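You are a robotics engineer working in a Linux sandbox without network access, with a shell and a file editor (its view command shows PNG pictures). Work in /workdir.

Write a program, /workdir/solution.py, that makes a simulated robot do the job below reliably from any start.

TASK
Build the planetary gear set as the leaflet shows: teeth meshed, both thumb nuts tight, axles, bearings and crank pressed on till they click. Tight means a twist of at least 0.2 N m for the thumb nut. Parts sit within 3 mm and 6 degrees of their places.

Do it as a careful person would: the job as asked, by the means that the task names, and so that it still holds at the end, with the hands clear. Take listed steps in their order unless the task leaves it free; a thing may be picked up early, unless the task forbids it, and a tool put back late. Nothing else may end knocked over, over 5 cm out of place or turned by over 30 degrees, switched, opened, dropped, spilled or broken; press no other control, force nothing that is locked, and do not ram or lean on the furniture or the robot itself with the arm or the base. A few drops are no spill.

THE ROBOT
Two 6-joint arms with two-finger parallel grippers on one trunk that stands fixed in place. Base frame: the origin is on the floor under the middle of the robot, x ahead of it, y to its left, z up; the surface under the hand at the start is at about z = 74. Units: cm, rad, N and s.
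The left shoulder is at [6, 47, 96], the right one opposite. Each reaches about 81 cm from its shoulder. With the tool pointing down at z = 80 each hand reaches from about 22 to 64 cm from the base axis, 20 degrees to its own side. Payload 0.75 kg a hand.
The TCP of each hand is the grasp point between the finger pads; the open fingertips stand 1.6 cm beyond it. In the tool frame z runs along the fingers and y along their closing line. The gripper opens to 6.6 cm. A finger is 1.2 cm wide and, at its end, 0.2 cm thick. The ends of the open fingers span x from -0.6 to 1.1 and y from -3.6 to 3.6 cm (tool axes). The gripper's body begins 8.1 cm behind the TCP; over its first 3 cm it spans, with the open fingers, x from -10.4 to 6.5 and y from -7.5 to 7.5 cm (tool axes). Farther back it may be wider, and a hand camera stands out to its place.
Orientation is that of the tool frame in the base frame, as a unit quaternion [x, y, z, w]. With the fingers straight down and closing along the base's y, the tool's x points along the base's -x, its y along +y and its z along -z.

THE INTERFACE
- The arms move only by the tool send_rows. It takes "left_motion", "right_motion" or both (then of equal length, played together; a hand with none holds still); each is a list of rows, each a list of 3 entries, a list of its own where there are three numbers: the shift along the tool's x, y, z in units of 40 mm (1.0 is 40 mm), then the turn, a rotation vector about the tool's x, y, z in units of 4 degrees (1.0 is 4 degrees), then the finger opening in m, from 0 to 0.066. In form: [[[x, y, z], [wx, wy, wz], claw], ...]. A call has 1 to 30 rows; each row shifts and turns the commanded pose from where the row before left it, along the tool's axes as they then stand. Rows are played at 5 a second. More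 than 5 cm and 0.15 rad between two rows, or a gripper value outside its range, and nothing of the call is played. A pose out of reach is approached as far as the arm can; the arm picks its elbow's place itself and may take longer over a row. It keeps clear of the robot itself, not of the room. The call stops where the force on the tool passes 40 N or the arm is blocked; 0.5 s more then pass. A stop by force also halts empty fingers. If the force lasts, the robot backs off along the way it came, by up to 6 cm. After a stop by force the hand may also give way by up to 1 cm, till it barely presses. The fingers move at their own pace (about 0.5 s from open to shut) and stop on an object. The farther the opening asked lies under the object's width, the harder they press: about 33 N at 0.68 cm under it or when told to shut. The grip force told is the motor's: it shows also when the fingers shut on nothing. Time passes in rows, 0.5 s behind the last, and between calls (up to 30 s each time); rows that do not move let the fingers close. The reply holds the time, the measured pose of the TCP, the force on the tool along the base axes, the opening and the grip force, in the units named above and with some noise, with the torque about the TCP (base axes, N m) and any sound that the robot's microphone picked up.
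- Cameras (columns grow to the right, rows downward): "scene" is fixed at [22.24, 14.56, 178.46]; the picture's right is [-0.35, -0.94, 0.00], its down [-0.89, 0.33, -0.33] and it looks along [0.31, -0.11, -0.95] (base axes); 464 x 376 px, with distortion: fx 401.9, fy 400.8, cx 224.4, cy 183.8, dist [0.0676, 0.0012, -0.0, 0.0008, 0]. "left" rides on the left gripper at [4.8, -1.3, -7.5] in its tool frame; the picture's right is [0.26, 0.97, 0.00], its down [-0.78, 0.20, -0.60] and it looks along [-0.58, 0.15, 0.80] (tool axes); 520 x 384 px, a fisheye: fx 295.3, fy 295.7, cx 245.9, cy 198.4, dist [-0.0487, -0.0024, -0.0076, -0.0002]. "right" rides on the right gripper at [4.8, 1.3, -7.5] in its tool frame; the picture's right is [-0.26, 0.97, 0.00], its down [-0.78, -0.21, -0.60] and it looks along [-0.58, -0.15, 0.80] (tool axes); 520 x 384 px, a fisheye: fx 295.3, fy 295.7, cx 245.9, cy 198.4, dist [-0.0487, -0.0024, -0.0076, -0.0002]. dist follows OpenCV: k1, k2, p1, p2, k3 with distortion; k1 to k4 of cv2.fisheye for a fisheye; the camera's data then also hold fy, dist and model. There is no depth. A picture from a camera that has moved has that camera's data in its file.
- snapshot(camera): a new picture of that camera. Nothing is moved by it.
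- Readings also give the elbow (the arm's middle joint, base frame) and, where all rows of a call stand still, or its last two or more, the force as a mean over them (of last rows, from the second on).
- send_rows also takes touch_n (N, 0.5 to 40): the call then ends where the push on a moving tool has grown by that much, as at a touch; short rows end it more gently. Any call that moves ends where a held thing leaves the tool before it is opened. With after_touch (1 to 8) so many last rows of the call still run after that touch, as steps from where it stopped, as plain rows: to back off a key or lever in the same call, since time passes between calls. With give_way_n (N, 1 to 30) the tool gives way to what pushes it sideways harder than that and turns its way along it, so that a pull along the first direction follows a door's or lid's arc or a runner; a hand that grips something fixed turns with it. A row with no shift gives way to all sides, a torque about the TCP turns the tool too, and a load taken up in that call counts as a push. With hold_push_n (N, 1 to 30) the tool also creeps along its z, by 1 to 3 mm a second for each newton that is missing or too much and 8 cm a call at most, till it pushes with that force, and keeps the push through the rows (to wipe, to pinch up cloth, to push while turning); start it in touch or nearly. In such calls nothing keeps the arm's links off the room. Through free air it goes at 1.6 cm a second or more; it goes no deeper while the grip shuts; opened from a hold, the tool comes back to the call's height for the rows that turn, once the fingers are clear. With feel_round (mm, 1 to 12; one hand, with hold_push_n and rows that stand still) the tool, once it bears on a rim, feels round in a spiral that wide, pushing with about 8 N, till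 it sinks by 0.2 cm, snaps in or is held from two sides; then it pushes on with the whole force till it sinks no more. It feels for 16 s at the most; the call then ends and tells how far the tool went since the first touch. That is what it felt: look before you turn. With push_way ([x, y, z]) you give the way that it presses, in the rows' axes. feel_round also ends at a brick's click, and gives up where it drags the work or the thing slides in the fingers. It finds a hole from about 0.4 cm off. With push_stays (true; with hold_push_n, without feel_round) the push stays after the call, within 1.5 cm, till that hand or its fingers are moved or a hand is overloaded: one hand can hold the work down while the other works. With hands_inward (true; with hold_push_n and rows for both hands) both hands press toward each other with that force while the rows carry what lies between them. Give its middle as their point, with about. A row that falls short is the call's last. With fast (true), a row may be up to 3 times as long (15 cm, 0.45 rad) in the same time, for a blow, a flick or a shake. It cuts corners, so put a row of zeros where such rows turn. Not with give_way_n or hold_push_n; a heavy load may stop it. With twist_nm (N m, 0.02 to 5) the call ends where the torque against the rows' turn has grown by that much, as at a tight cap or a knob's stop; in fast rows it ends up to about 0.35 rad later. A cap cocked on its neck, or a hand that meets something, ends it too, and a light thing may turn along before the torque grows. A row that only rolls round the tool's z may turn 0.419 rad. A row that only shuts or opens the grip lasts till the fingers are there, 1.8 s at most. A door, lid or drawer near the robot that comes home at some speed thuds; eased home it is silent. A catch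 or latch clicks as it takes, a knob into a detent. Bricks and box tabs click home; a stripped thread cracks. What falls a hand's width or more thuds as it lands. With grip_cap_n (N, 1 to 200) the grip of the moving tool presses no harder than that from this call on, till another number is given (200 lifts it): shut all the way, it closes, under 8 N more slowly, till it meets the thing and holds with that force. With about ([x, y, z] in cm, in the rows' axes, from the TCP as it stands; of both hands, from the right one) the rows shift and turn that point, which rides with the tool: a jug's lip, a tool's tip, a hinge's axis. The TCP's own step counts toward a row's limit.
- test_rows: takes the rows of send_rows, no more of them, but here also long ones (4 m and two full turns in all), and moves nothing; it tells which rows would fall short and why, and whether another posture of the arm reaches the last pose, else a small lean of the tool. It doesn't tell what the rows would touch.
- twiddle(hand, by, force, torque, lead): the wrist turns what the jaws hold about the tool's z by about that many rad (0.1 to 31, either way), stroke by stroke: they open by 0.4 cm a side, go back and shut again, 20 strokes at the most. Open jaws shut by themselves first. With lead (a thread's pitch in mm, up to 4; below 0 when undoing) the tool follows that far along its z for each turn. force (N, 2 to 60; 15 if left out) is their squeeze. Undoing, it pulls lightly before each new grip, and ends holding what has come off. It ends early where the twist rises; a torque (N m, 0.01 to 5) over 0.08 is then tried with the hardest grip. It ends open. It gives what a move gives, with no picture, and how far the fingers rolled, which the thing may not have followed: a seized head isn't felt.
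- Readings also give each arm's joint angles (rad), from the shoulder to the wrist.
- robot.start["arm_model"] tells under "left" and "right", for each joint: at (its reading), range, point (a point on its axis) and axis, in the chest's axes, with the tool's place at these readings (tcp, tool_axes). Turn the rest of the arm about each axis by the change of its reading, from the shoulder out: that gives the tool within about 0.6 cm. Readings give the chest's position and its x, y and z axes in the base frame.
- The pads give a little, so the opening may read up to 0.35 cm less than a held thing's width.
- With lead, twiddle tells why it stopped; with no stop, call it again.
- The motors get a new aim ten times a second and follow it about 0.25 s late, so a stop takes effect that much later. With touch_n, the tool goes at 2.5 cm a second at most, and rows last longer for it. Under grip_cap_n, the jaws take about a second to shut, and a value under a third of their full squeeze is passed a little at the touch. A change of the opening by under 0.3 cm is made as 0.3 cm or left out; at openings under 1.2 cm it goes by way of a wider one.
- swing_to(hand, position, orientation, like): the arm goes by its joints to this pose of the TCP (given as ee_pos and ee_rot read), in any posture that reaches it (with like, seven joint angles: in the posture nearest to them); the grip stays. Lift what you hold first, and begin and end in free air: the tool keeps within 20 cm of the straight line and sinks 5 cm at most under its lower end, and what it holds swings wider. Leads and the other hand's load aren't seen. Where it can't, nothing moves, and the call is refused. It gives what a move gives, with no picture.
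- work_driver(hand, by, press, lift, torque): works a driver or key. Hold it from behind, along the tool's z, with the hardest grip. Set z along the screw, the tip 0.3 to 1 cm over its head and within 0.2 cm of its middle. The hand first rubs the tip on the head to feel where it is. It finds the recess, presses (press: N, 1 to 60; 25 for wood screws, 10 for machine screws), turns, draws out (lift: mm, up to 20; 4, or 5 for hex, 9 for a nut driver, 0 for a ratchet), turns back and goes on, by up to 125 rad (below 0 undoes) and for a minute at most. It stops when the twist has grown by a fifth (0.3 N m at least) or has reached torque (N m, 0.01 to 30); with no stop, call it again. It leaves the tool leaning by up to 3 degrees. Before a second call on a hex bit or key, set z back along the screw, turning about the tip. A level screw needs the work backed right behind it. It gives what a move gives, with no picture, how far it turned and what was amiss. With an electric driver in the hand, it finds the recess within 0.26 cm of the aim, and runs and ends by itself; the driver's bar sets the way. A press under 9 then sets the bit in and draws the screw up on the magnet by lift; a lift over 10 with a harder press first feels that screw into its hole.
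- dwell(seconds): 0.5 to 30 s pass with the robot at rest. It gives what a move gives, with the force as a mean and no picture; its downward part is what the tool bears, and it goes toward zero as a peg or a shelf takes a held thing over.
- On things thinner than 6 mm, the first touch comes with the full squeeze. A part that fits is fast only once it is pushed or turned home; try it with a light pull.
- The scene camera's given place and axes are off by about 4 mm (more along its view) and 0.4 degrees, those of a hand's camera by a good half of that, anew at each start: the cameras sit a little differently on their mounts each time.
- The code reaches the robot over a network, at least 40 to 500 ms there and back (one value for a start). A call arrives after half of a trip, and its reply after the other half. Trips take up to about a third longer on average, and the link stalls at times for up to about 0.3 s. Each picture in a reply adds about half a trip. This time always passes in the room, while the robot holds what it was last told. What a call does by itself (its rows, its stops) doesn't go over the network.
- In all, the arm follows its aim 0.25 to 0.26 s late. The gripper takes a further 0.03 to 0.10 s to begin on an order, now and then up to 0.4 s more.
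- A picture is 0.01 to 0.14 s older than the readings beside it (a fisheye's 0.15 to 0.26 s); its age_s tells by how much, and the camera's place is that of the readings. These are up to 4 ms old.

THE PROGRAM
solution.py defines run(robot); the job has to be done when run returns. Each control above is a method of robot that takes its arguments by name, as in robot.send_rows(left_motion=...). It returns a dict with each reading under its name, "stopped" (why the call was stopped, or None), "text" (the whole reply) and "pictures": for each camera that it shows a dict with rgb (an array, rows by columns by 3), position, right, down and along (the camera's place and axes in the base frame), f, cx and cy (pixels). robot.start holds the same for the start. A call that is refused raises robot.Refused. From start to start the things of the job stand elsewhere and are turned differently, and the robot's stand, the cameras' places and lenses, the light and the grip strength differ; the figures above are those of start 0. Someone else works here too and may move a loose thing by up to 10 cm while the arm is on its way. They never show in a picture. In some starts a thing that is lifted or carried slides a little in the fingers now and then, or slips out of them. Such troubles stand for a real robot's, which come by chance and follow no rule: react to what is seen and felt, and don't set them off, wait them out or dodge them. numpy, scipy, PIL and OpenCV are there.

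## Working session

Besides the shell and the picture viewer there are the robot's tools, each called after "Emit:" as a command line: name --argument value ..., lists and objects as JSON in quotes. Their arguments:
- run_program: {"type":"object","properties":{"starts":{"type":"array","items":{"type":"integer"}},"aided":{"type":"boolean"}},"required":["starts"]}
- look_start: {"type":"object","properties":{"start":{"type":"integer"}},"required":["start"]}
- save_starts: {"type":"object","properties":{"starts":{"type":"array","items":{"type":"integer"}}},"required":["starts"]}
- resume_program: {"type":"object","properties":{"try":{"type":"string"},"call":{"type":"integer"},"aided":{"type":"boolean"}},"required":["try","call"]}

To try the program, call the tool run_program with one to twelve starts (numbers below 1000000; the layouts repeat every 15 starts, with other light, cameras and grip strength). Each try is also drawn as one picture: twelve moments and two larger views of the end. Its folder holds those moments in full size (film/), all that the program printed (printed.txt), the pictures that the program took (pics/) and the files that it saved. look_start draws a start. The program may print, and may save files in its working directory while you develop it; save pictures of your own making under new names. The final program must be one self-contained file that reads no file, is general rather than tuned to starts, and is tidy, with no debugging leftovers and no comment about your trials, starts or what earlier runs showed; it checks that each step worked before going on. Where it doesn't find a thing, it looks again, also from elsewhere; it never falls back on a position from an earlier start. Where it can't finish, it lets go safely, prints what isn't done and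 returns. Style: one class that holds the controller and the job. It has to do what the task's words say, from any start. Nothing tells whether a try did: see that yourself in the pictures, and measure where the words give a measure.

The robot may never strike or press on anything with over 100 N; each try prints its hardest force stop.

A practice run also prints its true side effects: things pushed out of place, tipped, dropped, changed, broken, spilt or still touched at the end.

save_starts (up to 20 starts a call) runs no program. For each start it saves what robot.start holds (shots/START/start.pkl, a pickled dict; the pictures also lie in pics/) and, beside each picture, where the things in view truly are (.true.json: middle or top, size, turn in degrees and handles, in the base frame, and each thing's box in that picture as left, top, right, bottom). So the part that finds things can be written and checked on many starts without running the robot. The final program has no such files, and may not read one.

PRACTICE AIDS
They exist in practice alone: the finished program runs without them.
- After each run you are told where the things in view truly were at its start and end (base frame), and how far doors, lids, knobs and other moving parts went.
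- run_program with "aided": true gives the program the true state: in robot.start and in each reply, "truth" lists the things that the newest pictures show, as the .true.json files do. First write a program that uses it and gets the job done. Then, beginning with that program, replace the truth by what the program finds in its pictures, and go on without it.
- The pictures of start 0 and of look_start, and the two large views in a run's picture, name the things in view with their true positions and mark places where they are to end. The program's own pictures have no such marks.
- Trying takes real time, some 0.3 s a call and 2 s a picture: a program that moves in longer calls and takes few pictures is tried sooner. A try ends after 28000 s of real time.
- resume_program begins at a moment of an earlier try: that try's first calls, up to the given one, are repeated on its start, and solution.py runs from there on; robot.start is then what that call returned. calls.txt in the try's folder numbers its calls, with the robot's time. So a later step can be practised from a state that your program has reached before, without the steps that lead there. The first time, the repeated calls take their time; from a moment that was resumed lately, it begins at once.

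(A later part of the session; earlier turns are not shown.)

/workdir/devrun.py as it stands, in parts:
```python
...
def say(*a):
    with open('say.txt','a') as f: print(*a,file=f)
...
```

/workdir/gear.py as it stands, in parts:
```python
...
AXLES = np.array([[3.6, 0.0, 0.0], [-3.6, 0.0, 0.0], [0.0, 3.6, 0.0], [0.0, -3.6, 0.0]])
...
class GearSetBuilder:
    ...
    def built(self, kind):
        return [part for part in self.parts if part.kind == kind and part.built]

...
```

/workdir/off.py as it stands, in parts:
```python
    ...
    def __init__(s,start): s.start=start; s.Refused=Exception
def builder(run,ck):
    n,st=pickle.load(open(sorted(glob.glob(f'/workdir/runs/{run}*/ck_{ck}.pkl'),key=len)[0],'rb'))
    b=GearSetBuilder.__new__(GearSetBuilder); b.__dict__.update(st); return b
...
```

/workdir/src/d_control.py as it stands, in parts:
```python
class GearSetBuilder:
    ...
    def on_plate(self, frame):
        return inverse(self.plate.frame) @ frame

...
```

```bash
cd /workdir && cat > t16.py <<'E'
from off import *
import re
rows=[]
for d in sorted(glob.glob('runs/04[123]_start*')):
    txt=open(d+'/say.txt').read(); line=d[5:].ljust(12)
    try: b=builder(d[5:],'5'); r=b.on_plate(b.built('ring')[0].frame)[:2,3]*10; line+='laid %4.1f %4.1f '%tuple(r)
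    except Exception: continue
    for k in range(6,10):
        try: b=builder(d[5:],str(k))
        except Exception: continue
        ring=b.on_plate(b.built('ring')[0].frame)[:2,3]*10; u=AXLES[k-6][:2]/3.6
        part=txt.split(f'===== {k} ')[1].split('=====')[0]
        line+='| %4.1f %4.1f s%2d e%d '%(ring@u,ring@[-u[1],u[0]],part.count('slide '),part.count('entered'))
    print(line)
E
python3 t16.py
```

```text
Traceback (most recent call last):
  File "/workdir/t16.py", line 12, in <module>
    part=txt.split(f'===== {k} ')[1].split('=====')[0]
         ~~~~~~~~~~~~~~~~~~~~~~~~^^^
IndexError: list index out of range
```

```bash
cd /workdir && sed -i "s/def builder(run,ck):/def builder(run,ck):\n    run=run+'\/' if glob.glob(f'\/workdir\/runs\/{run}\/') else run+'*\/'/; s/glob.glob(f'\/workdir\/runs\/{run}\*\/ck_{ck}.pkl')/glob.glob(f'\/workdir\/runs\/{run}ck_{ck}.pkl')/" off.py && python3 t16.py
```

```text
041_start11 laid -1.9 -0.6 | -1.7 -0.6 s 5 e1 |  1.1  0.7 s 4 e1 | -0.7  1.2 s 4 e1 |  0.9 -1.2 s 4 e1 
041_start12 laid -0.4 -0.0 | -0.4 -0.2 s 2 e1 |  0.2  0.3 s 8 e1 | -0.0  0.4 s 3 e1 |  0.2 -0.3 s 2 e1 
041_start14 laid  0.8  0.3 |  1.0  0.2 s 4 e1 | -0.8 -0.4 s 5 e1 |  0.4 -0.8 s 4 e1 |  0.1  0.6 s 3 e1 
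041_start2  laid  0.9  1.0 |  1.1  0.8 s 4 e1 | -0.9 -1.0 s 3 e1 |  1.0 -0.9 s 3 e1 | -0.8  0.8 s 3 e1 
041_start20 laid  1.1 -1.2 |  1.3 -1.4 s 5 e1 | -1.2  1.3 s 5 e1 | -1.3 -1.1 s 4 e1 |  1.2  1.2 s 3 e1 
041_start3  laid  0.8  1.4 |  1.1  1.3 s 4 e1 | -0.6 -1.7 s 4 e1 |  1.7 -0.6 s 5 e1 | -1.4  0.5 s 3 e1 
041_start4  laid  0.0 -0.2 |  0.1 -0.1 s 4 e1 |  0.1  0.1 s 2 e1 | -0.1  0.1 s 2 e1 |  1.4  1.1 s16 e1 
041_start6  laid -0.6 -1.1 | -0.4 -0.8 s 2 e1 |  0.6  1.0 s 3 e1 | -0.3  0.6 s 4 e1 |  1.3  0.2 s 4 e1 
041_start7  laid  0.8 -1.2 |  0.8 -1.2 s 2 e1 | -0.8  1.3 s 4 e1 | -1.0 -0.8 s 3 e1 |  1.1  0.5 s 4 e1 
041_start8  laid -0.4 -0.1 | -0.2 -0.3 s 3 e1 |  0.5 -0.2 s 3 e1 |  0.2  0.4 s 8 e1 | -0.5 -1.9 s 3 e1 
042_start30 laid -0.3  0.3 | -0.2  0.0 s 2 e1 |  0.1 -0.1 s 3 e1 |  0.3  0.1 s 3 e1 | -0.0 -0.2 s 2 e1 
042_start31 laid -0.7  1.1 | -0.6  0.9 s 2 e1 |  0.7 -1.0 s 2 e1 |  1.2  0.7 s 3 e1 | -0.9 -0.6 s 2 e1 
042_start33 laid  0.1 -0.5 |  0.2 -0.5 s 3 e1 |  0.1  0.3 s 3 e1 | -0.3 -0.0 s 2 e1 |  0.7 -0.3 s 3 e1 
042_start37 laid  0.1 -1.2 |  0.2 -1.3 s 3 e1 | -0.2  1.0 s 4 e1 | -0.4 -0.1 s 4 e1 |  0.8 -0.1 s 3 e1 
042_start39 laid  0.3  0.6 |  0.5  0.7 s 4 e1 | -0.4 -0.8 s 4 e1 |  0.7 -0.3 s 3 e1 | -0.6  0.6 s 3 e1 
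042_start40 laid  0.7 -0.5 |  0.9 -0.4 s 3 e1 | -0.8  0.6 s 2 e1 | -0.7 -0.7 s 7 e1 |  0.1 -1.0 s 5 e1 
042_start48 laid -0.9 -0.3 | -0.9 -0.3 s 4 e1 |  1.0  0.1 s 3 e1 | -0.1  0.9 s 3 e1 |  0.4 -1.1 s 3 e1 
042_start51 laid  0.1  1.3 |  0.2  1.1 s 3 e1 | -0.1 -1.2 s 2 e1 |  1.5  0.0 s 4 e1 | -0.8 -0.0 s 4 e1 
042_start57 laid -1.2  0.9 | -1.1  0.4 s 5 e1 |  0.8 -0.6 s 3 e1 |  0.5  1.1 s 7 e1 | -0.3 -1.0 s 4 e1 
042_start63 laid -0.2 -0.0 | -0.1 -0.2 s 3 e1 |  0.0  0.2 s 3 e1 |  0.1  0.3 s 4 e1 |  0.1 -0.3 s11 e1 
042_start78 laid -0.2 -0.8 | -0.0 -0.8 s 4 e1 | -0.0  0.8 s 2 e1 | -0.7  0.2 s 3 e1 |  1.1 -0.2 s 3 e1 
043_start30 laid -0.9 -0.7 | -0.9 -0.9 s 3 e1 |  0.7  0.7 s 6 e1 | -0.5  0.9 s 2 e1 |  0.8 -0.9 s 2 e1 
043_start32 laid  0.8 -0.4 |  0.8 -0.6 s 2 e1 | -0.8  0.4 s 3 e1 | -0.4 -0.8 s 3 e1 |  0.6  0.8 s 3 e1 
043_start34 laid -0.1  1.4 |  0.2  1.3 s 8 e1 | -2.8 -4.7 s 4 e1 |  5.3 -1.0 s 2 e1 | -2.6  2.2 s91 e14 
043_start36 laid -0.3  0.5 | -0.1  0.5 s 6 e1 | -0.2 -1.3 s 3 e1 |  1.6 -0.2 s 3 e1 | -0.2  0.6 s12 e1 
043_start38 laid  0.4  0.5 |  0.5  0.4 s 2 e1 | -0.3 -0.7 s 3 e1 |  0.8 -0.3 s 3 e1 | -0.4  0.4 s 3 e1 
043_start41 laid -0.3  0.8 | -0.3  0.6 s 5 e1 |  0.3 -0.7 s 2 e1 |  0.7  0.5 s 5 e1 | -0.7 -0.4 s 2 e1 
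043_start42 laid  1.0  0.5 |  1.2  0.4 s 2 e1 | -1.1 -0.5 s 2 e1 |  0.7 -0.9 s 3 e1 | -0.3  1.1 s 2 e1 
043_start43 laid  0.8 -1.1 |  0.8 -1.2 s 5 e1 | -0.8  1.1 s 5 e1 | -1.1 -0.7 s 4 e1 |  1.4  0.7 s 4 e1 
043_start44 laid -0.5  0.3 | -0.4  0.3 s 2 e1 |  0.4 -0.3 s 3 e1 | -0.6  0.7 s 5 e1 |  0.8 -0.8 s 3 e1 
043_start48 laid -0.7 -0.5 | -0.6 -0.6 s 3 e1 |  0.7  0.9 s 5 e2 | -0.4  1.0 s 3 e1 |  0.5 -0.9 s 5 e1 
043_start63 laid  0.0  1.8 |  0.1  1.6 s 3 e1 | -0.1 -1.8 s 3 e1 |  1.9  0.1 s 2 e1 | -1.5  0.0 s 3 e1 
043_start78 laid -1.2  0.9 | -1.1  1.0 s 5 e1 |  1.2 -0.8 s 2 e1 |  1.0  1.3 s 3 e1 | -0.8 -1.1 s 5 e1 
```

```bash
cd /workdir; ls; wc -l src/*
```

```text
__pycache__
an1.py
ba.py
brief.sh
build.py
cal0.py
calls.py
crank.py
crop.py
dev.py
devrun.py
dims.py
dims2.py
dropdata.py
drops.py
e1.py
e2.py
e3.py
e4.py
ed.py
final.py
fing.py
fit0.py
gear.py
geo.py
handview.py
heldstat.py
inject.py
j2.py
j3.py
job.py
joints.py
kin.py
knob.py
maps.py
mock.py
mock2.py
mont.py
nut.py
off.py
ortho.py
pic.py
pics
plan.py
plotsweep.py
res.sh
runs
shots
slides.py
solution.py
src
src_038
src_041
src_042
start0
surv.py
t1.py
t10.py
t11.py
t12.py
t13.py
t14.py
t15.py
t16.py
t2.py
t3.py
t4.py
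t5.py
t6.py
t7.py
t8.py
t9.py
up.py
v
vis.py
   179 src/a_head.py
   287 src/b_shapes.py
   426 src/c_vision.py
   479 src/d_control.py
   251 src/e_hand.py
    86 src/f_site.py
   300 src/g_job.py
   146 src/h_top.py
  2154 total
```

```bash
cd /workdir; cat src/g_job.py
```

```text
    # ------------------------------------------------------------ mounting

    def built(self, kind):
        return [part for part in self.parts if part.kind == kind and part.built]

    def fitting_yaws(self, kind, seat):
        """The turns on the plate at which a part fits; a gear's teeth must face the gaps of those that are there."""
        if kind not in ("planet", "sun"):
            return np.array(yaws_of(kind))
        phases = []
        for other in self.built("ring" if kind == "planet" else "planet"):
            frame = self.on_plate(other.frame)
            toward = np.angle((seat[:2] - frame[:2, 3]) @ [1, 1j])
            phases.append(toward + 3 * (yaw_of(frame) + np.pi / 36 - toward) if kind == "planet"
                          else 2 * toward - yaw_of(frame) - np.pi / 12)
        self.trace("phases", np.degrees(wrap(np.array(phases), np.pi / 6)))
        return (np.angle(np.exp(12j * np.array(phases)).sum()) + 2 * np.pi * np.arange(12)) / 12

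    def lying_place(self, hand, part, goal):
        """A free place on which to lay a toppled part so that it can be turned up from there, the hold, and its merit."""
        lean = np.radians(lean_of(part.frame) if 80 < lean_of(part.frame) < 130 else 90)
        places = [resting(part.kind, place @ upright(0, 0, 0, azimuth) @ pose(np.zeros(3), rot_y(lean)))
                  for place in self.free_places(hand, part)[:9:8] for azimuth in np.radians(np.arange(0, 360, 30))]
        return max(((place, *self.two_holds((hand, hand), part, place, goal)) for place in places),
                   key=lambda option: option[2])

    def turn_up(self, part):
        """Takes a toppled part a step nearer to standing on the table."""
        hand = min(SHOULDER, key=lambda hand: apart(part.frame[:3, 3], SHOULDER[hand]) - 4 * MIRROR[hand])
        goals = self.free_places(hand, part)[:25:8]
        goal, held, merit = max(((goal, *self.best_hold(hand, part, goal)) for goal in goals), key=lambda option: option[2])
        self.trace("turn up", part.kind, merit)
        if merit < 0.5:
            goal, held, merit = self.lying_place(hand, part, goal)
        self.take(hand, part, held)
        self.set_down(hand, part, goal)

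    def fetch(self, part, goal):
        """Gets a part into the right hand; the left hand first passes over one that lies beyond it."""
        for _ in range(6):
            if self.carried:
                return
            if lean_of(part.frame) > TOPPLED:
                self.turn_up(part)
                continue
            held, merit = self.best_hold("right", part, goal)
            self.trace("fetch", part.kind, merit)
            if merit > 3 or (held is not None and apart(part.frame[:3, 3], SHOULDER["right"]) < apart(part.frame[:3, 3], SHOULDER["left"])):
                self.take("right", part, held)
                continue
            place, held, merit = self.passing_place(part, goal)
            self.trace("pass", part.kind, merit)
            if place is not None:
                self.take("left", part, held)
                self.set_down("left", part, place)
            elif part.kind == "bridge":
                self.draw_nearer("left", part)
        if not self.carried:
            raise RuntimeError(f"the {part.kind} is out of reach")

    def hover(self, part, seat, height):
        """Holds a part at a height over its seat and measures it there with the plate.

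        The bridge would hide its seats, so it is held to one side of them and then to the other.
        """
        hand, yaws = "right", self.fitting_yaws(part.kind, seat)
        self.level_plate()
        tool = self.planned_pose(hand, part, part.held, self.plate.frame @ pose(seat), LEAVING, yaws)
        stands = [raised(tool, height - seat[2])]
        if part.kind == "bridge":
            shifts = [(5 * tool[:3, 0] + aside * tool[:3, 1]) * [1, 1, 0] for aside in (4.5, -4.5)]
            stands = [self.within_reach(hand, shifted(stands[0], shift)) for shift in shifts]
        self.travel(hand, stands[0])
        view = self.look(hand)
        doubt = self.measure_plate(view)
        for stand in stands[1:]:
            self.travel(hand, stand)
            view = self.look(hand)
            self.spot_plate(view, doubt + PLATE_DOUBT / 100)
        self.spot_held(view, part)
        part.held = inverse(view["tool"]) @ part.frame
        for other in self.built({"planet": "ring", "sun": "planet"}.get(part.kind)):
            self.spot(view, other, 0.2 if other.kind == "ring" else 0.1, 4, rise=0.02)

    def lay_ring(self, part, seat):
        """Lowers the ring between the posts and the axles onto the plate, and slides it to the middle."""
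        hand = "right"
        for height in (POST_TOP + 1.2, PLATE_TOP + 1.0):
            self.hover(part, seat, height)
        place, point = apply(self.plate.frame, seat), part.held[:3, 3]
        self.come_down(hand, place, point)
        sag = self.sag[hand]
        self.push(hand, 3, point)
        for _ in range(8):
            miss = place - apply(self.tool(hand), point)
            self.trace("lay", 10 * miss, self.reply[hand + "_force"])
            if np.hypot(*miss[:2]) < 0.08 and (miss[2] > -0.06 or self.load(hand) > 3):
                break
            self.nudge(hand, np.r_[miss[:2], -0.08 * (self.load(hand) < 3)], 0, point, 0.008)
        self.sag[hand] = sag

    def insert(self, part, seat, mouth):
        """Starts a held part into its mouth and runs it down; a miss turns the knob's peg away, so it gets one try."""
        hand, kind = "right", part.kind
        over = {"sun": 4.0, "bridge": SHAFT_TOP}.get(kind, mouth) + 1.2
        keyed, wiggle = kind in ("planet", "sun", "bridge"), 0.01 if kind == "bridge" else 0.03
        for _ in range(1 if kind == "knob" else 3):
            self.hover(part, seat, over)
            held, point, frame = part.held, part.held[:3, 3], self.on_plate(part.frame)
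            yaw = yaw_of(frame) + keyed * min(wrap(self.fitting_yaws(kind, seat) - yaw_of(frame)), key=abs)
            line = self.plate.frame @ upright(*seat[:2], 0, yaw)
            if keyed or lean_of(frame) > 2.5 or apart(frame[:3, 3], seat) > 0.8:
                self.go(hand, line @ pose((mouth + (1.9 if kind == "bridge" else 0.8)) * UP) @ inverse(held), pace=1)
            if kind == "bridge":
                self.come_down(hand, apply(line, (SHAFT_TOP + 0.2) * UP), point)
            end = {"bearing": seat[2] - np.clip(point[2] - 1.85, 0.1, 0.5), "nut": mouth - 0.8}.get(kind, seat[2])
            shallow = mouth - end < 0.7
            enough = min(0.2, mouth - end) if shallow else 0.4 if kind == "bridge" else 0.3
            depth = self.rub_in(hand, held, line @ pose(mouth * UP), 0.4 if kind == "sun" else enough,
                                3 if kind == "bridge" else 4, wiggle)
            self.trace("entered", kind, depth > enough, 10 * depth)
            if depth > enough:
                rest = 0 if shallow else self.slide_down(hand, point, apply(line, end * UP)[2], 1.3 * wiggle)
                if rest < (0.9 if kind in PRESSED else 0.4):
                    return
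            self.push(hand, 0, point)
            lift = apply(line, over * UP)[2] - apply(self.tool(hand), point)[2]
            self.go(hand, raised(self.tool(hand), lift), pace=0.6, free=False)
        raise Mishap(f"the {kind} doesn't go onto its seat")

    def regrip(self, nut, foot):
        """Opens the fingers round a nut, rolls back, looks where it is and grips it; tells whether they have it."""
        hand = "right"
        self.grip(hand, 3.8)
        tool, place = self.tool(hand), apply(self.plate.frame, foot)
        if lean_of(tool) < 177.5 or apply(tool, NUT_FOOT)[2] < place[2] - 0.25:
            axes = turn(np.cross(UP, tool[:3, 2])) @ tool[:3, :3]
            self.go(hand, pose(np.r_[apply(tool, NUT_FOOT)[:2], place[2] + 0.1], axes) @ pose(-NUT_FOOT), pace=0.5)
        self.roll(hand, -2.4 - self.joints(hand)[5])
        nut.frame = self.plate.frame @ pose(foot)
        if self.spot(self.look(hand), nut, 0.4, 16, rise=0.12):
            self.put_plate(shifted(self.plate.frame, (nut.frame[:3, 3] - place) * [1, 1, 0]))
        for _ in range(3):
            miss = apply(self.plate.frame, foot) - apply(self.tool(hand), NUT_FOOT)
            if np.hypot(*miss[:2]) > 0.12 or abs(miss[2]) > 0.17:
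                self.nudge(hand, miss, 0, NUT_FOOT)
        return abs(self.grip(hand, 0) - GRIPS["nut"][1]) < 0.5

    def screw_down(self, nut, seat):
        """Runs a held nut down its post in strokes of the wrist, and pulls it tight."""
        hand, turned, frictions = "right", 0.0, [0.04]
        self.carried = None
        for stroke in range(16):
            start = self.joints(hand)[5]
            stopped = self.roll(hand, 2.4 - start, pace=0.3, twist_nm=0.15)["stopped"]
            turned += self.joints(hand)[5] - start
            self.trace("stroke", turned, self.on_plate(self.tool(hand) @ pose(TIPS * UP))[:3, 3] * 10, round(180 - lean_of(self.tool(hand)), 1), self.reply[hand + "_force"], 100 * self.reply[hand + "_ft_torque"][2])
            nut.fast = bool(stopped) and self.tighten(TIGHT + max(np.median(frictions), 0.03))
            if nut.fast:
                break
            frictions.append(self.reply[hand + "_ft_torque"][2])
            if stroke == 0 or stopped:
                self.push(hand, 0, NUT_FOOT)
            if not self.regrip(nut, seat + max(THREAD - LEAD * turned, 0) * UP):
                break

    def tighten(self, twist):
        """Turns a nut on in small steps, pressing the plate down so that it stays; tells whether it got tight."""
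        hand, twists = "right", [0.0]
        self.push(hand, 14, NUT_FOOT)
        while len(twists) <= 10 and abs(self.opening(hand) - GRIPS["nut"][1]) < 0.5:
            if np.mean(twists[-2:]) > twist:
                self.push(hand, 0, NUT_FOOT)
                return True
            twists.append(self.roll(hand, 0.05, rest=2)[hand + "_ft_torque"][2])
            self.trace("tight", 100 * self.reply[hand + "_ft_torque"][2], self.reply[hand + "_force"], 10 * self.on_plate(self.tool(hand) @ pose(TIPS * UP))[2, 3])
        return False

    def press_on(self, part, seat, most):
        """Presses a part that stands in its mouth home with upright fingertips; an axle is pressed on its flange."""
        hand, (opening, height) = "right", PRESSED[part.kind]
        self.level_plate()
        face, over = seat + height * UP, SHAPES[part.kind]["height"] - height + 1.5
        yaws = [0, np.pi] if part.kind == "bearing" and self.built("bridge") else None
        tool = self.planned_pose(hand, part, inverse(hand_pose([0, 0, height + 0.5], 0)), self.plate.frame @ pose(seat),
                                 0, yaws, TABLE + face[2] + over + 0.5)
        self.travel(hand, raised(tool, over), 2.0 if part.kind == "axle" else opening)
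        self.measure_plate(self.look(hand))
        self.go(hand, shifted(tool, apply(self.plate.frame, face + 1.2 * UP) - apply(tool, TIPS)), pace=0.7)
        if part.kind == "bearing":
            rim = pose(apply(self.plate.frame, face + 0.6 * UP), tool[:3, :3])
            self.rub_in(hand, pose(TIPS), rim, 0.22, 4, 0.02)
        else:
            self.come_down(hand, apply(self.plate.frame, face + 0.4 * UP))
        if part.kind == "axle":
            self.grip(hand, opening)
        self.press_home(hand, most)
        self.trace("pressed", 10 * (self.tips(hand) - apply(self.plate.frame, face)), self.opening(hand))
        if part.kind == "axle":
            self.grip(hand, 2.0)
        self.go(hand, self.within_reach(hand, raised(self.tool(hand), over + 0.5)), pace=1, free=False)
        part.frame = self.plate.frame @ upright(*seat, yaw_of(self.on_plate(part.frame)))

    def inspect(self, part, seat):
        """Looks at a part on its seat; tells whether it shows there."""
        hand, place = "right", apply(self.plate.frame, seat)
        height = max(place[2] + SHAPES[part.kind]["height"] + 2.5, 85)
        for turned in (0, 0.6, -0.6):
            self.travel(hand, self.outlook(hand, place, height, turned), OPEN, height)
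            view = self.look(hand)
            part.frame = self.plate.frame @ upright(*seat, yaw_of(self.on_plate(part.frame)))
            self.measure_plate(view)
            part.frame = self.plate.frame @ upright(*seat, yaw_of(self.on_plate(part.frame)))
            if self.spot(view, part, 0.3 if part.kind == "ring" else 0.04, 6, rise=0.05 if part.kind == "ring" else 0.4):
                self.trace("OFF", part.kind, 10 * (self.on_plate(part.frame)[:3, 3] - seat))
                return True
        return False

    def find_peg(self, knob):
        """Gives the foot of the crank's peg on the plate, as seen from its own side with the knob out of the way."""
        hand, crank = "right", self.built("crank")[0]
        if knob.frame[2, 3] > crank.frame[2, 3]:
            self.fetch(knob, knob.frame)
            self.put_down()
        top = apply(crank.frame, PEG[2] * UP)
        azimuth = facing = bearing(hand, top)
        for attempt in range(4):
            self.travel(hand, hand_pose(top + 2 * UP - 5 * heading(azimuth), azimuth), OPEN)
            view = self.look(hand)
            self.measure_plate(view)
            angle, score = peg_turn(view, crank.frame)
            self.trace("peg", np.degrees(wrap(angle)), score)
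            crank.frame = crank.frame @ upright(0, 0, 0, angle)
            if attempt and abs(wrap(angle)) < 0.15:
                return apply(self.on_plate(crank.frame), PEG)
            azimuth = facing + np.clip(wrap(yaw_of(crank.frame) + np.pi - facing), -1.7, 1.7) + 0.2 * attempt
        raise Mishap("the crank's peg isn't to be seen")

    def sits(self, part, seat, above):
        """Whether a part that isn't held stands over its seat, no more than so much above it."""
        frame = self.on_plate(part.frame)
        return (part is not self.carried and lean_of(frame) < 10 and frame[2, 3] < seat[2] + above
                and apart(frame[:3, 3], seat) < (0.22 if part.kind == "ring" else 0.4))

    def put_on(self, part, seat, mouth):
        """Fetches a part and puts it onto its seat, as far as that goes with it in the fingers."""
        hand, kind = "right", part.kind
        lowest = seat + (kind == "bearing") * 0.6 * UP
        self.fetch(part, self.plate.frame @ pose(lowest))
        if kind == "ring":
            self.lay_ring(part, seat)
        else:
            self.insert(part, lowest, mouth)
        if kind == "nut":
            self.screw_down(part, seat)
        elif kind in PRESSED and kind != "bearing":
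            self.press_home(hand, 0 if kind == "knob" else 17, part.held[:3, 3])
        elif kind in ("sun", "collar"):
            self.push(hand, 5, part.held[:3, 3])
            self.push(hand, 0, part.held[:3, 3])
        self.release(hand, part)
        part.frame = self.plate.frame @ upright(*seat, yaw_of(self.on_plate(part.frame)))

    def install(self, part, seat, mouth):
        """Brings a part onto its seat from wherever it is, makes it fast there, and checks it.

        Axles and the knob are checked by their click alone, other pressed parts by their click and a look.
        """
        kind, before = part.kind, self.reply
        if self.site_fault(self.plate_state()) > 1.5 and not self.built("ring"):
            self.bring_plate_near()
        if kind in PRESSED:
            part.fast = not self.clicks_due
        if kind == "knob" and not part.fast:
            seat = self.find_peg(part)
        if not part.fast and not self.sits(part, seat, PLAY.get(kind, HOME)):
            self.put_on(part, seat, mouth)
        elif kind == "nut" and not part.fast:
            self.grasp("right", part, holds_of(kind, 0.0, False)[0])
            self.screw_down(part, seat)
            self.release("right", part)
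        part.seated = True
        for most in (33, 40):
            if kind in PRESSED and self.clicks_due:
                self.press_on(part, seat, most)
        if kind in ("axle", "knob"):
            part.lost = bool(self.clicks_due)
        elif self.reply is not before:
            self.insist(self.inspect(part, seat), part)
        if kind in PRESSED:
            home = not self.clicks_due
        else:
            home = part.fast and self.sits(part, seat, HOME) if kind == "nut" else self.sits(part, seat, PLAY.get(kind, HOME))
        if not home:
            part.fast, part.strayed = False, True
            raise Mishap(f"the {kind} isn't home")
        at = np.r_[self.on_plate(part.frame)[:2, 3], seat[2]] if kind in ("ring", "knob") else seat
        part.frame, part.built = self.plate.frame @ upright(*at, yaw_of(self.on_plate(part.frame))), True
```

```bash
cd /workdir; cat src/h_top.py
```

```text
    # ------------------------------------------------------------ the job

    def find_plate(self):
        """Looks for the plate where it was, and then all over the table; gives the view that shows it."""
        hand = "right"
        for place, turned in [(self.plate.frame[:3, 3], turned) for turned in (0, 0.5, -0.5)] + [
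                (np.array([x, -y, TABLE]), 0) for x, y in OUTLOOKS]:
            self.travel(hand, self.outlook(hand, place, 91, turned))
            view = self.look(hand)
            if self.trace_plate(view):
                self.spot_plate(view)
                self.level_plate()
                self.plate.lost = False
                return view
        raise RuntimeError("the base plate is nowhere to be seen")

    def sockets(self, kind):
        """The places at which a part's foot may be in or on a seat of the plate or a place of the rack."""
        feet = [apply(self.plate.frame, np.r_[seat[:2], z]) for other, seat, mouth in STEPS if other == kind
                for z in np.arange(seat[2], mouth + 0.1, 0.25)]
        return np.array(feet + [apply(self.loose("rack")[0].frame, at) for at in RACK.get(kind, ())])

    def locate(self, part, views, place, reach):
        """Seeks a part round a place in several views, in any attitude; gives the best frame and its merit."""
        kind, colour = part.kind, SHAPES[part.kind]["colour"]
        known = [other for other in self.others(part) if not other.lost]
        alike = [(SHAPES["post"], self.plate.frame @ pose(post)) for post in POSTS]
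        alike += [(SHAPES["shaft"], other.frame) for other in known if other.kind == "sun"]
        alike += [(SHAPES[other.kind], other.frame) for other in known if other.kind not in ("plate", "rack")
                  and SHAPES[other.kind]["colour"] in (set(VIVID) & {colour} or (None, "white", "dark"))]
        for view in views:
            masked = view["blind"].copy()
            for other in alike:
                paint(view, *other, masked)
            view["masked"] = cv2.dilate(masked, np.ones((7, 7), np.uint8))
        steps = np.arange(-reach, reach, 0.25)
        grid = np.stack(np.meshgrid(steps, steps), axis=-1).reshape(-1, 2) + place[:2]
        grid = grid[(apart(grid, place) < reach) & (grid[:, 0] > self.front) & (grid[:, 0] < BENCH[1, 0])]
        grid, options, fits = np.c_[grid, ground(grid, known)], [], []
        for axes in attitudes(kind):
            lying = resting(kind, pose(-axes[:, 2] * SHAPES[kind]["height"] / 2, axes))
            feet = grid + lying[:3, 3] - TABLE * UP
            options += likely_frames(views, lambda frame: self.form_of(kind, frame), axes,
                                     np.vstack([feet, self.sockets(kind)]) if lean_of(lying) < 4 else feet)
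        for _, frame in sorted(options, key=lambda option: 0.01 * apart(option[1][:3, 3], place) - option[0])[:12]:
            standing = lean_of(frame) < 4
            unlikely = 0.01 * apart(frame[:3, 3], place) + (0 if standing else 0.15 if part.held is None else 0.02)
            for lean in (0.005, 0.2) if standing else (0.02, 0.15):
                doubt = part_doubt(frame, 0.3, 0.12 + lean, lean, TOOTH_PITCH.get(kind, 0.1 if kind == "bridge" else EXACT))
                share, fit = fit_views(views, self.form_of(kind, frame), frame, doubt)
                if lean_of(inverse(frame) @ fit) < 30:
                    fits.append((fit, share - 0.3 * lean - unlikely))
        self.debug = fits, options
        return max(fits, key=lambda fit: fit[1], default=(None, 0.0))

    def look_round(self, part, place, height):
        """Three views of a place from different sides, with the nearer hand's fingertips as near to a height as may be."""
        hand, views = min(SHOULDER, key=lambda hand: apart(place, SHOULDER[hand]) - 4 * MIRROR[hand]), []
        points = hand_points(hand, OPEN)
        for turned in (0, 0.7, -0.7):
            tools = [self.outlook(hand, place, level, turned) for level in np.arange(height, 92)]
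            tool = next((tool for tool in tools if clearance(apply(tool, points), self.others(part)) > 1), tools[-1])
            self.travel(hand, tool, OPEN)
            views.append(self.look(hand))
        return views

    def find(self, part):
        """Looks for a lost part where it was and then all over the table; what seems to be it is checked from near."""
        if self.working:
            self.rise(self.working, self.tips(self.working)[2] + 2, pace=1)
        form, last = SHAPES[part.kind], part.frame[:3, 3]
        spots = [np.array([x, side * y, TABLE]) for x, y in OUTLOOKS for side in (1, -1)]
        for place in [np.r_[last[:2], TABLE + 1], *sorted(spots, key=lambda spot: apart(spot, last))]:
            frame, merit = self.locate(part, self.look_round(part, place, 89), place, 13)
            self.trace("sought", part.kind, place, merit)
            if merit > 0.3:
                middle = apply(frame, form["height"] / 2 * UP)
                top = apply(frame, surface_of(part.kind))[:, 2].max()
                height = min(top + 3.5 + form["radius"] + 2 * (part.kind == "sun"), 89)
                frame, merit = self.locate(part, self.look_round(part, middle, height), middle, 2.5)
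                self.trace("checked", part.kind, merit, *([] if frame is None else [frame[:3, 3], frame[:3, 2] * 10]))
                if merit > (0.42 if part.kind == "axle" else 0.55):
                    part.frame = levelled(frame) if lean_of(frame) < 7 else frame
                    part.lost, part.seated, part.strayed = False, False, True
                    return
        raise RuntimeError(f"the {part.kind} is nowhere to be seen")

    def put_down(self):
        hand, part = self.working, self.carried
        places = self.free_places(hand, part)[:60:6]
        self.set_down(hand, part, max(places, key=lambda place: min(self.best_pose(hand, part, part.held, place, LEAVING)[1], 3)))

    def persist(self, action, part, *arguments):
        """Does something with a part, and begins anew after each mishap."""
        for _ in range(8):
            try:
                if self.plate.lost:
                    self.find_plate()
                elif self.carried:
                    self.put_down()
                if part.lost:
                    self.find(part)
                return action(part, *arguments)
            except Mishap as mishap:
                print(f"Trying again: {mishap}.")
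                self.trace("MISHAP", str(mishap))
        raise RuntimeError(f"the {part.kind} can't be handled")

    def do_step(self, kind, seat, mouth):
        part = min(self.loose(kind), key=lambda part: apart(part.frame[:3, 3], SHOULDER["right"]))
        self.clicks_due += kind in PRESSED
        self.persist(self.install, part, seat, mouth)

    def let_go(self):
        """Puts down what is still held and takes the hand clear."""
        hand, part = self.working, self.carried
        try:
            if part:
                self.put_down()
        except (Mishap, RuntimeError, self.robot.Refused) as trouble:
            print(f"The {part.kind} can't be put on the table: {trouble}.")
        try:
            if self.carried:
                self.release(hand, part)
            self.park()
        except (Mishap, RuntimeError, self.robot.Refused) as trouble:
            print(f"The hand can't be taken clear: {trouble}.")

    def build(self):
        """Does the job, or as much of it as can be done."""
        steps = list(STEPS)
        try:
            self.set_up()
            self.bring_plate_near()
            while steps:
                self.do_step(*steps[0])
                steps.pop(0)
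        except (Mishap, RuntimeError, self.robot.Refused) as trouble:
            print(f"Stopping: {trouble}.")
        self.let_go()
        print("Not mounted: " + ", ".join(kind for kind, _, _ in steps) + "." if steps else "The gear set is built.")


def run(robot):
    GearSetBuilder(robot).build()
```

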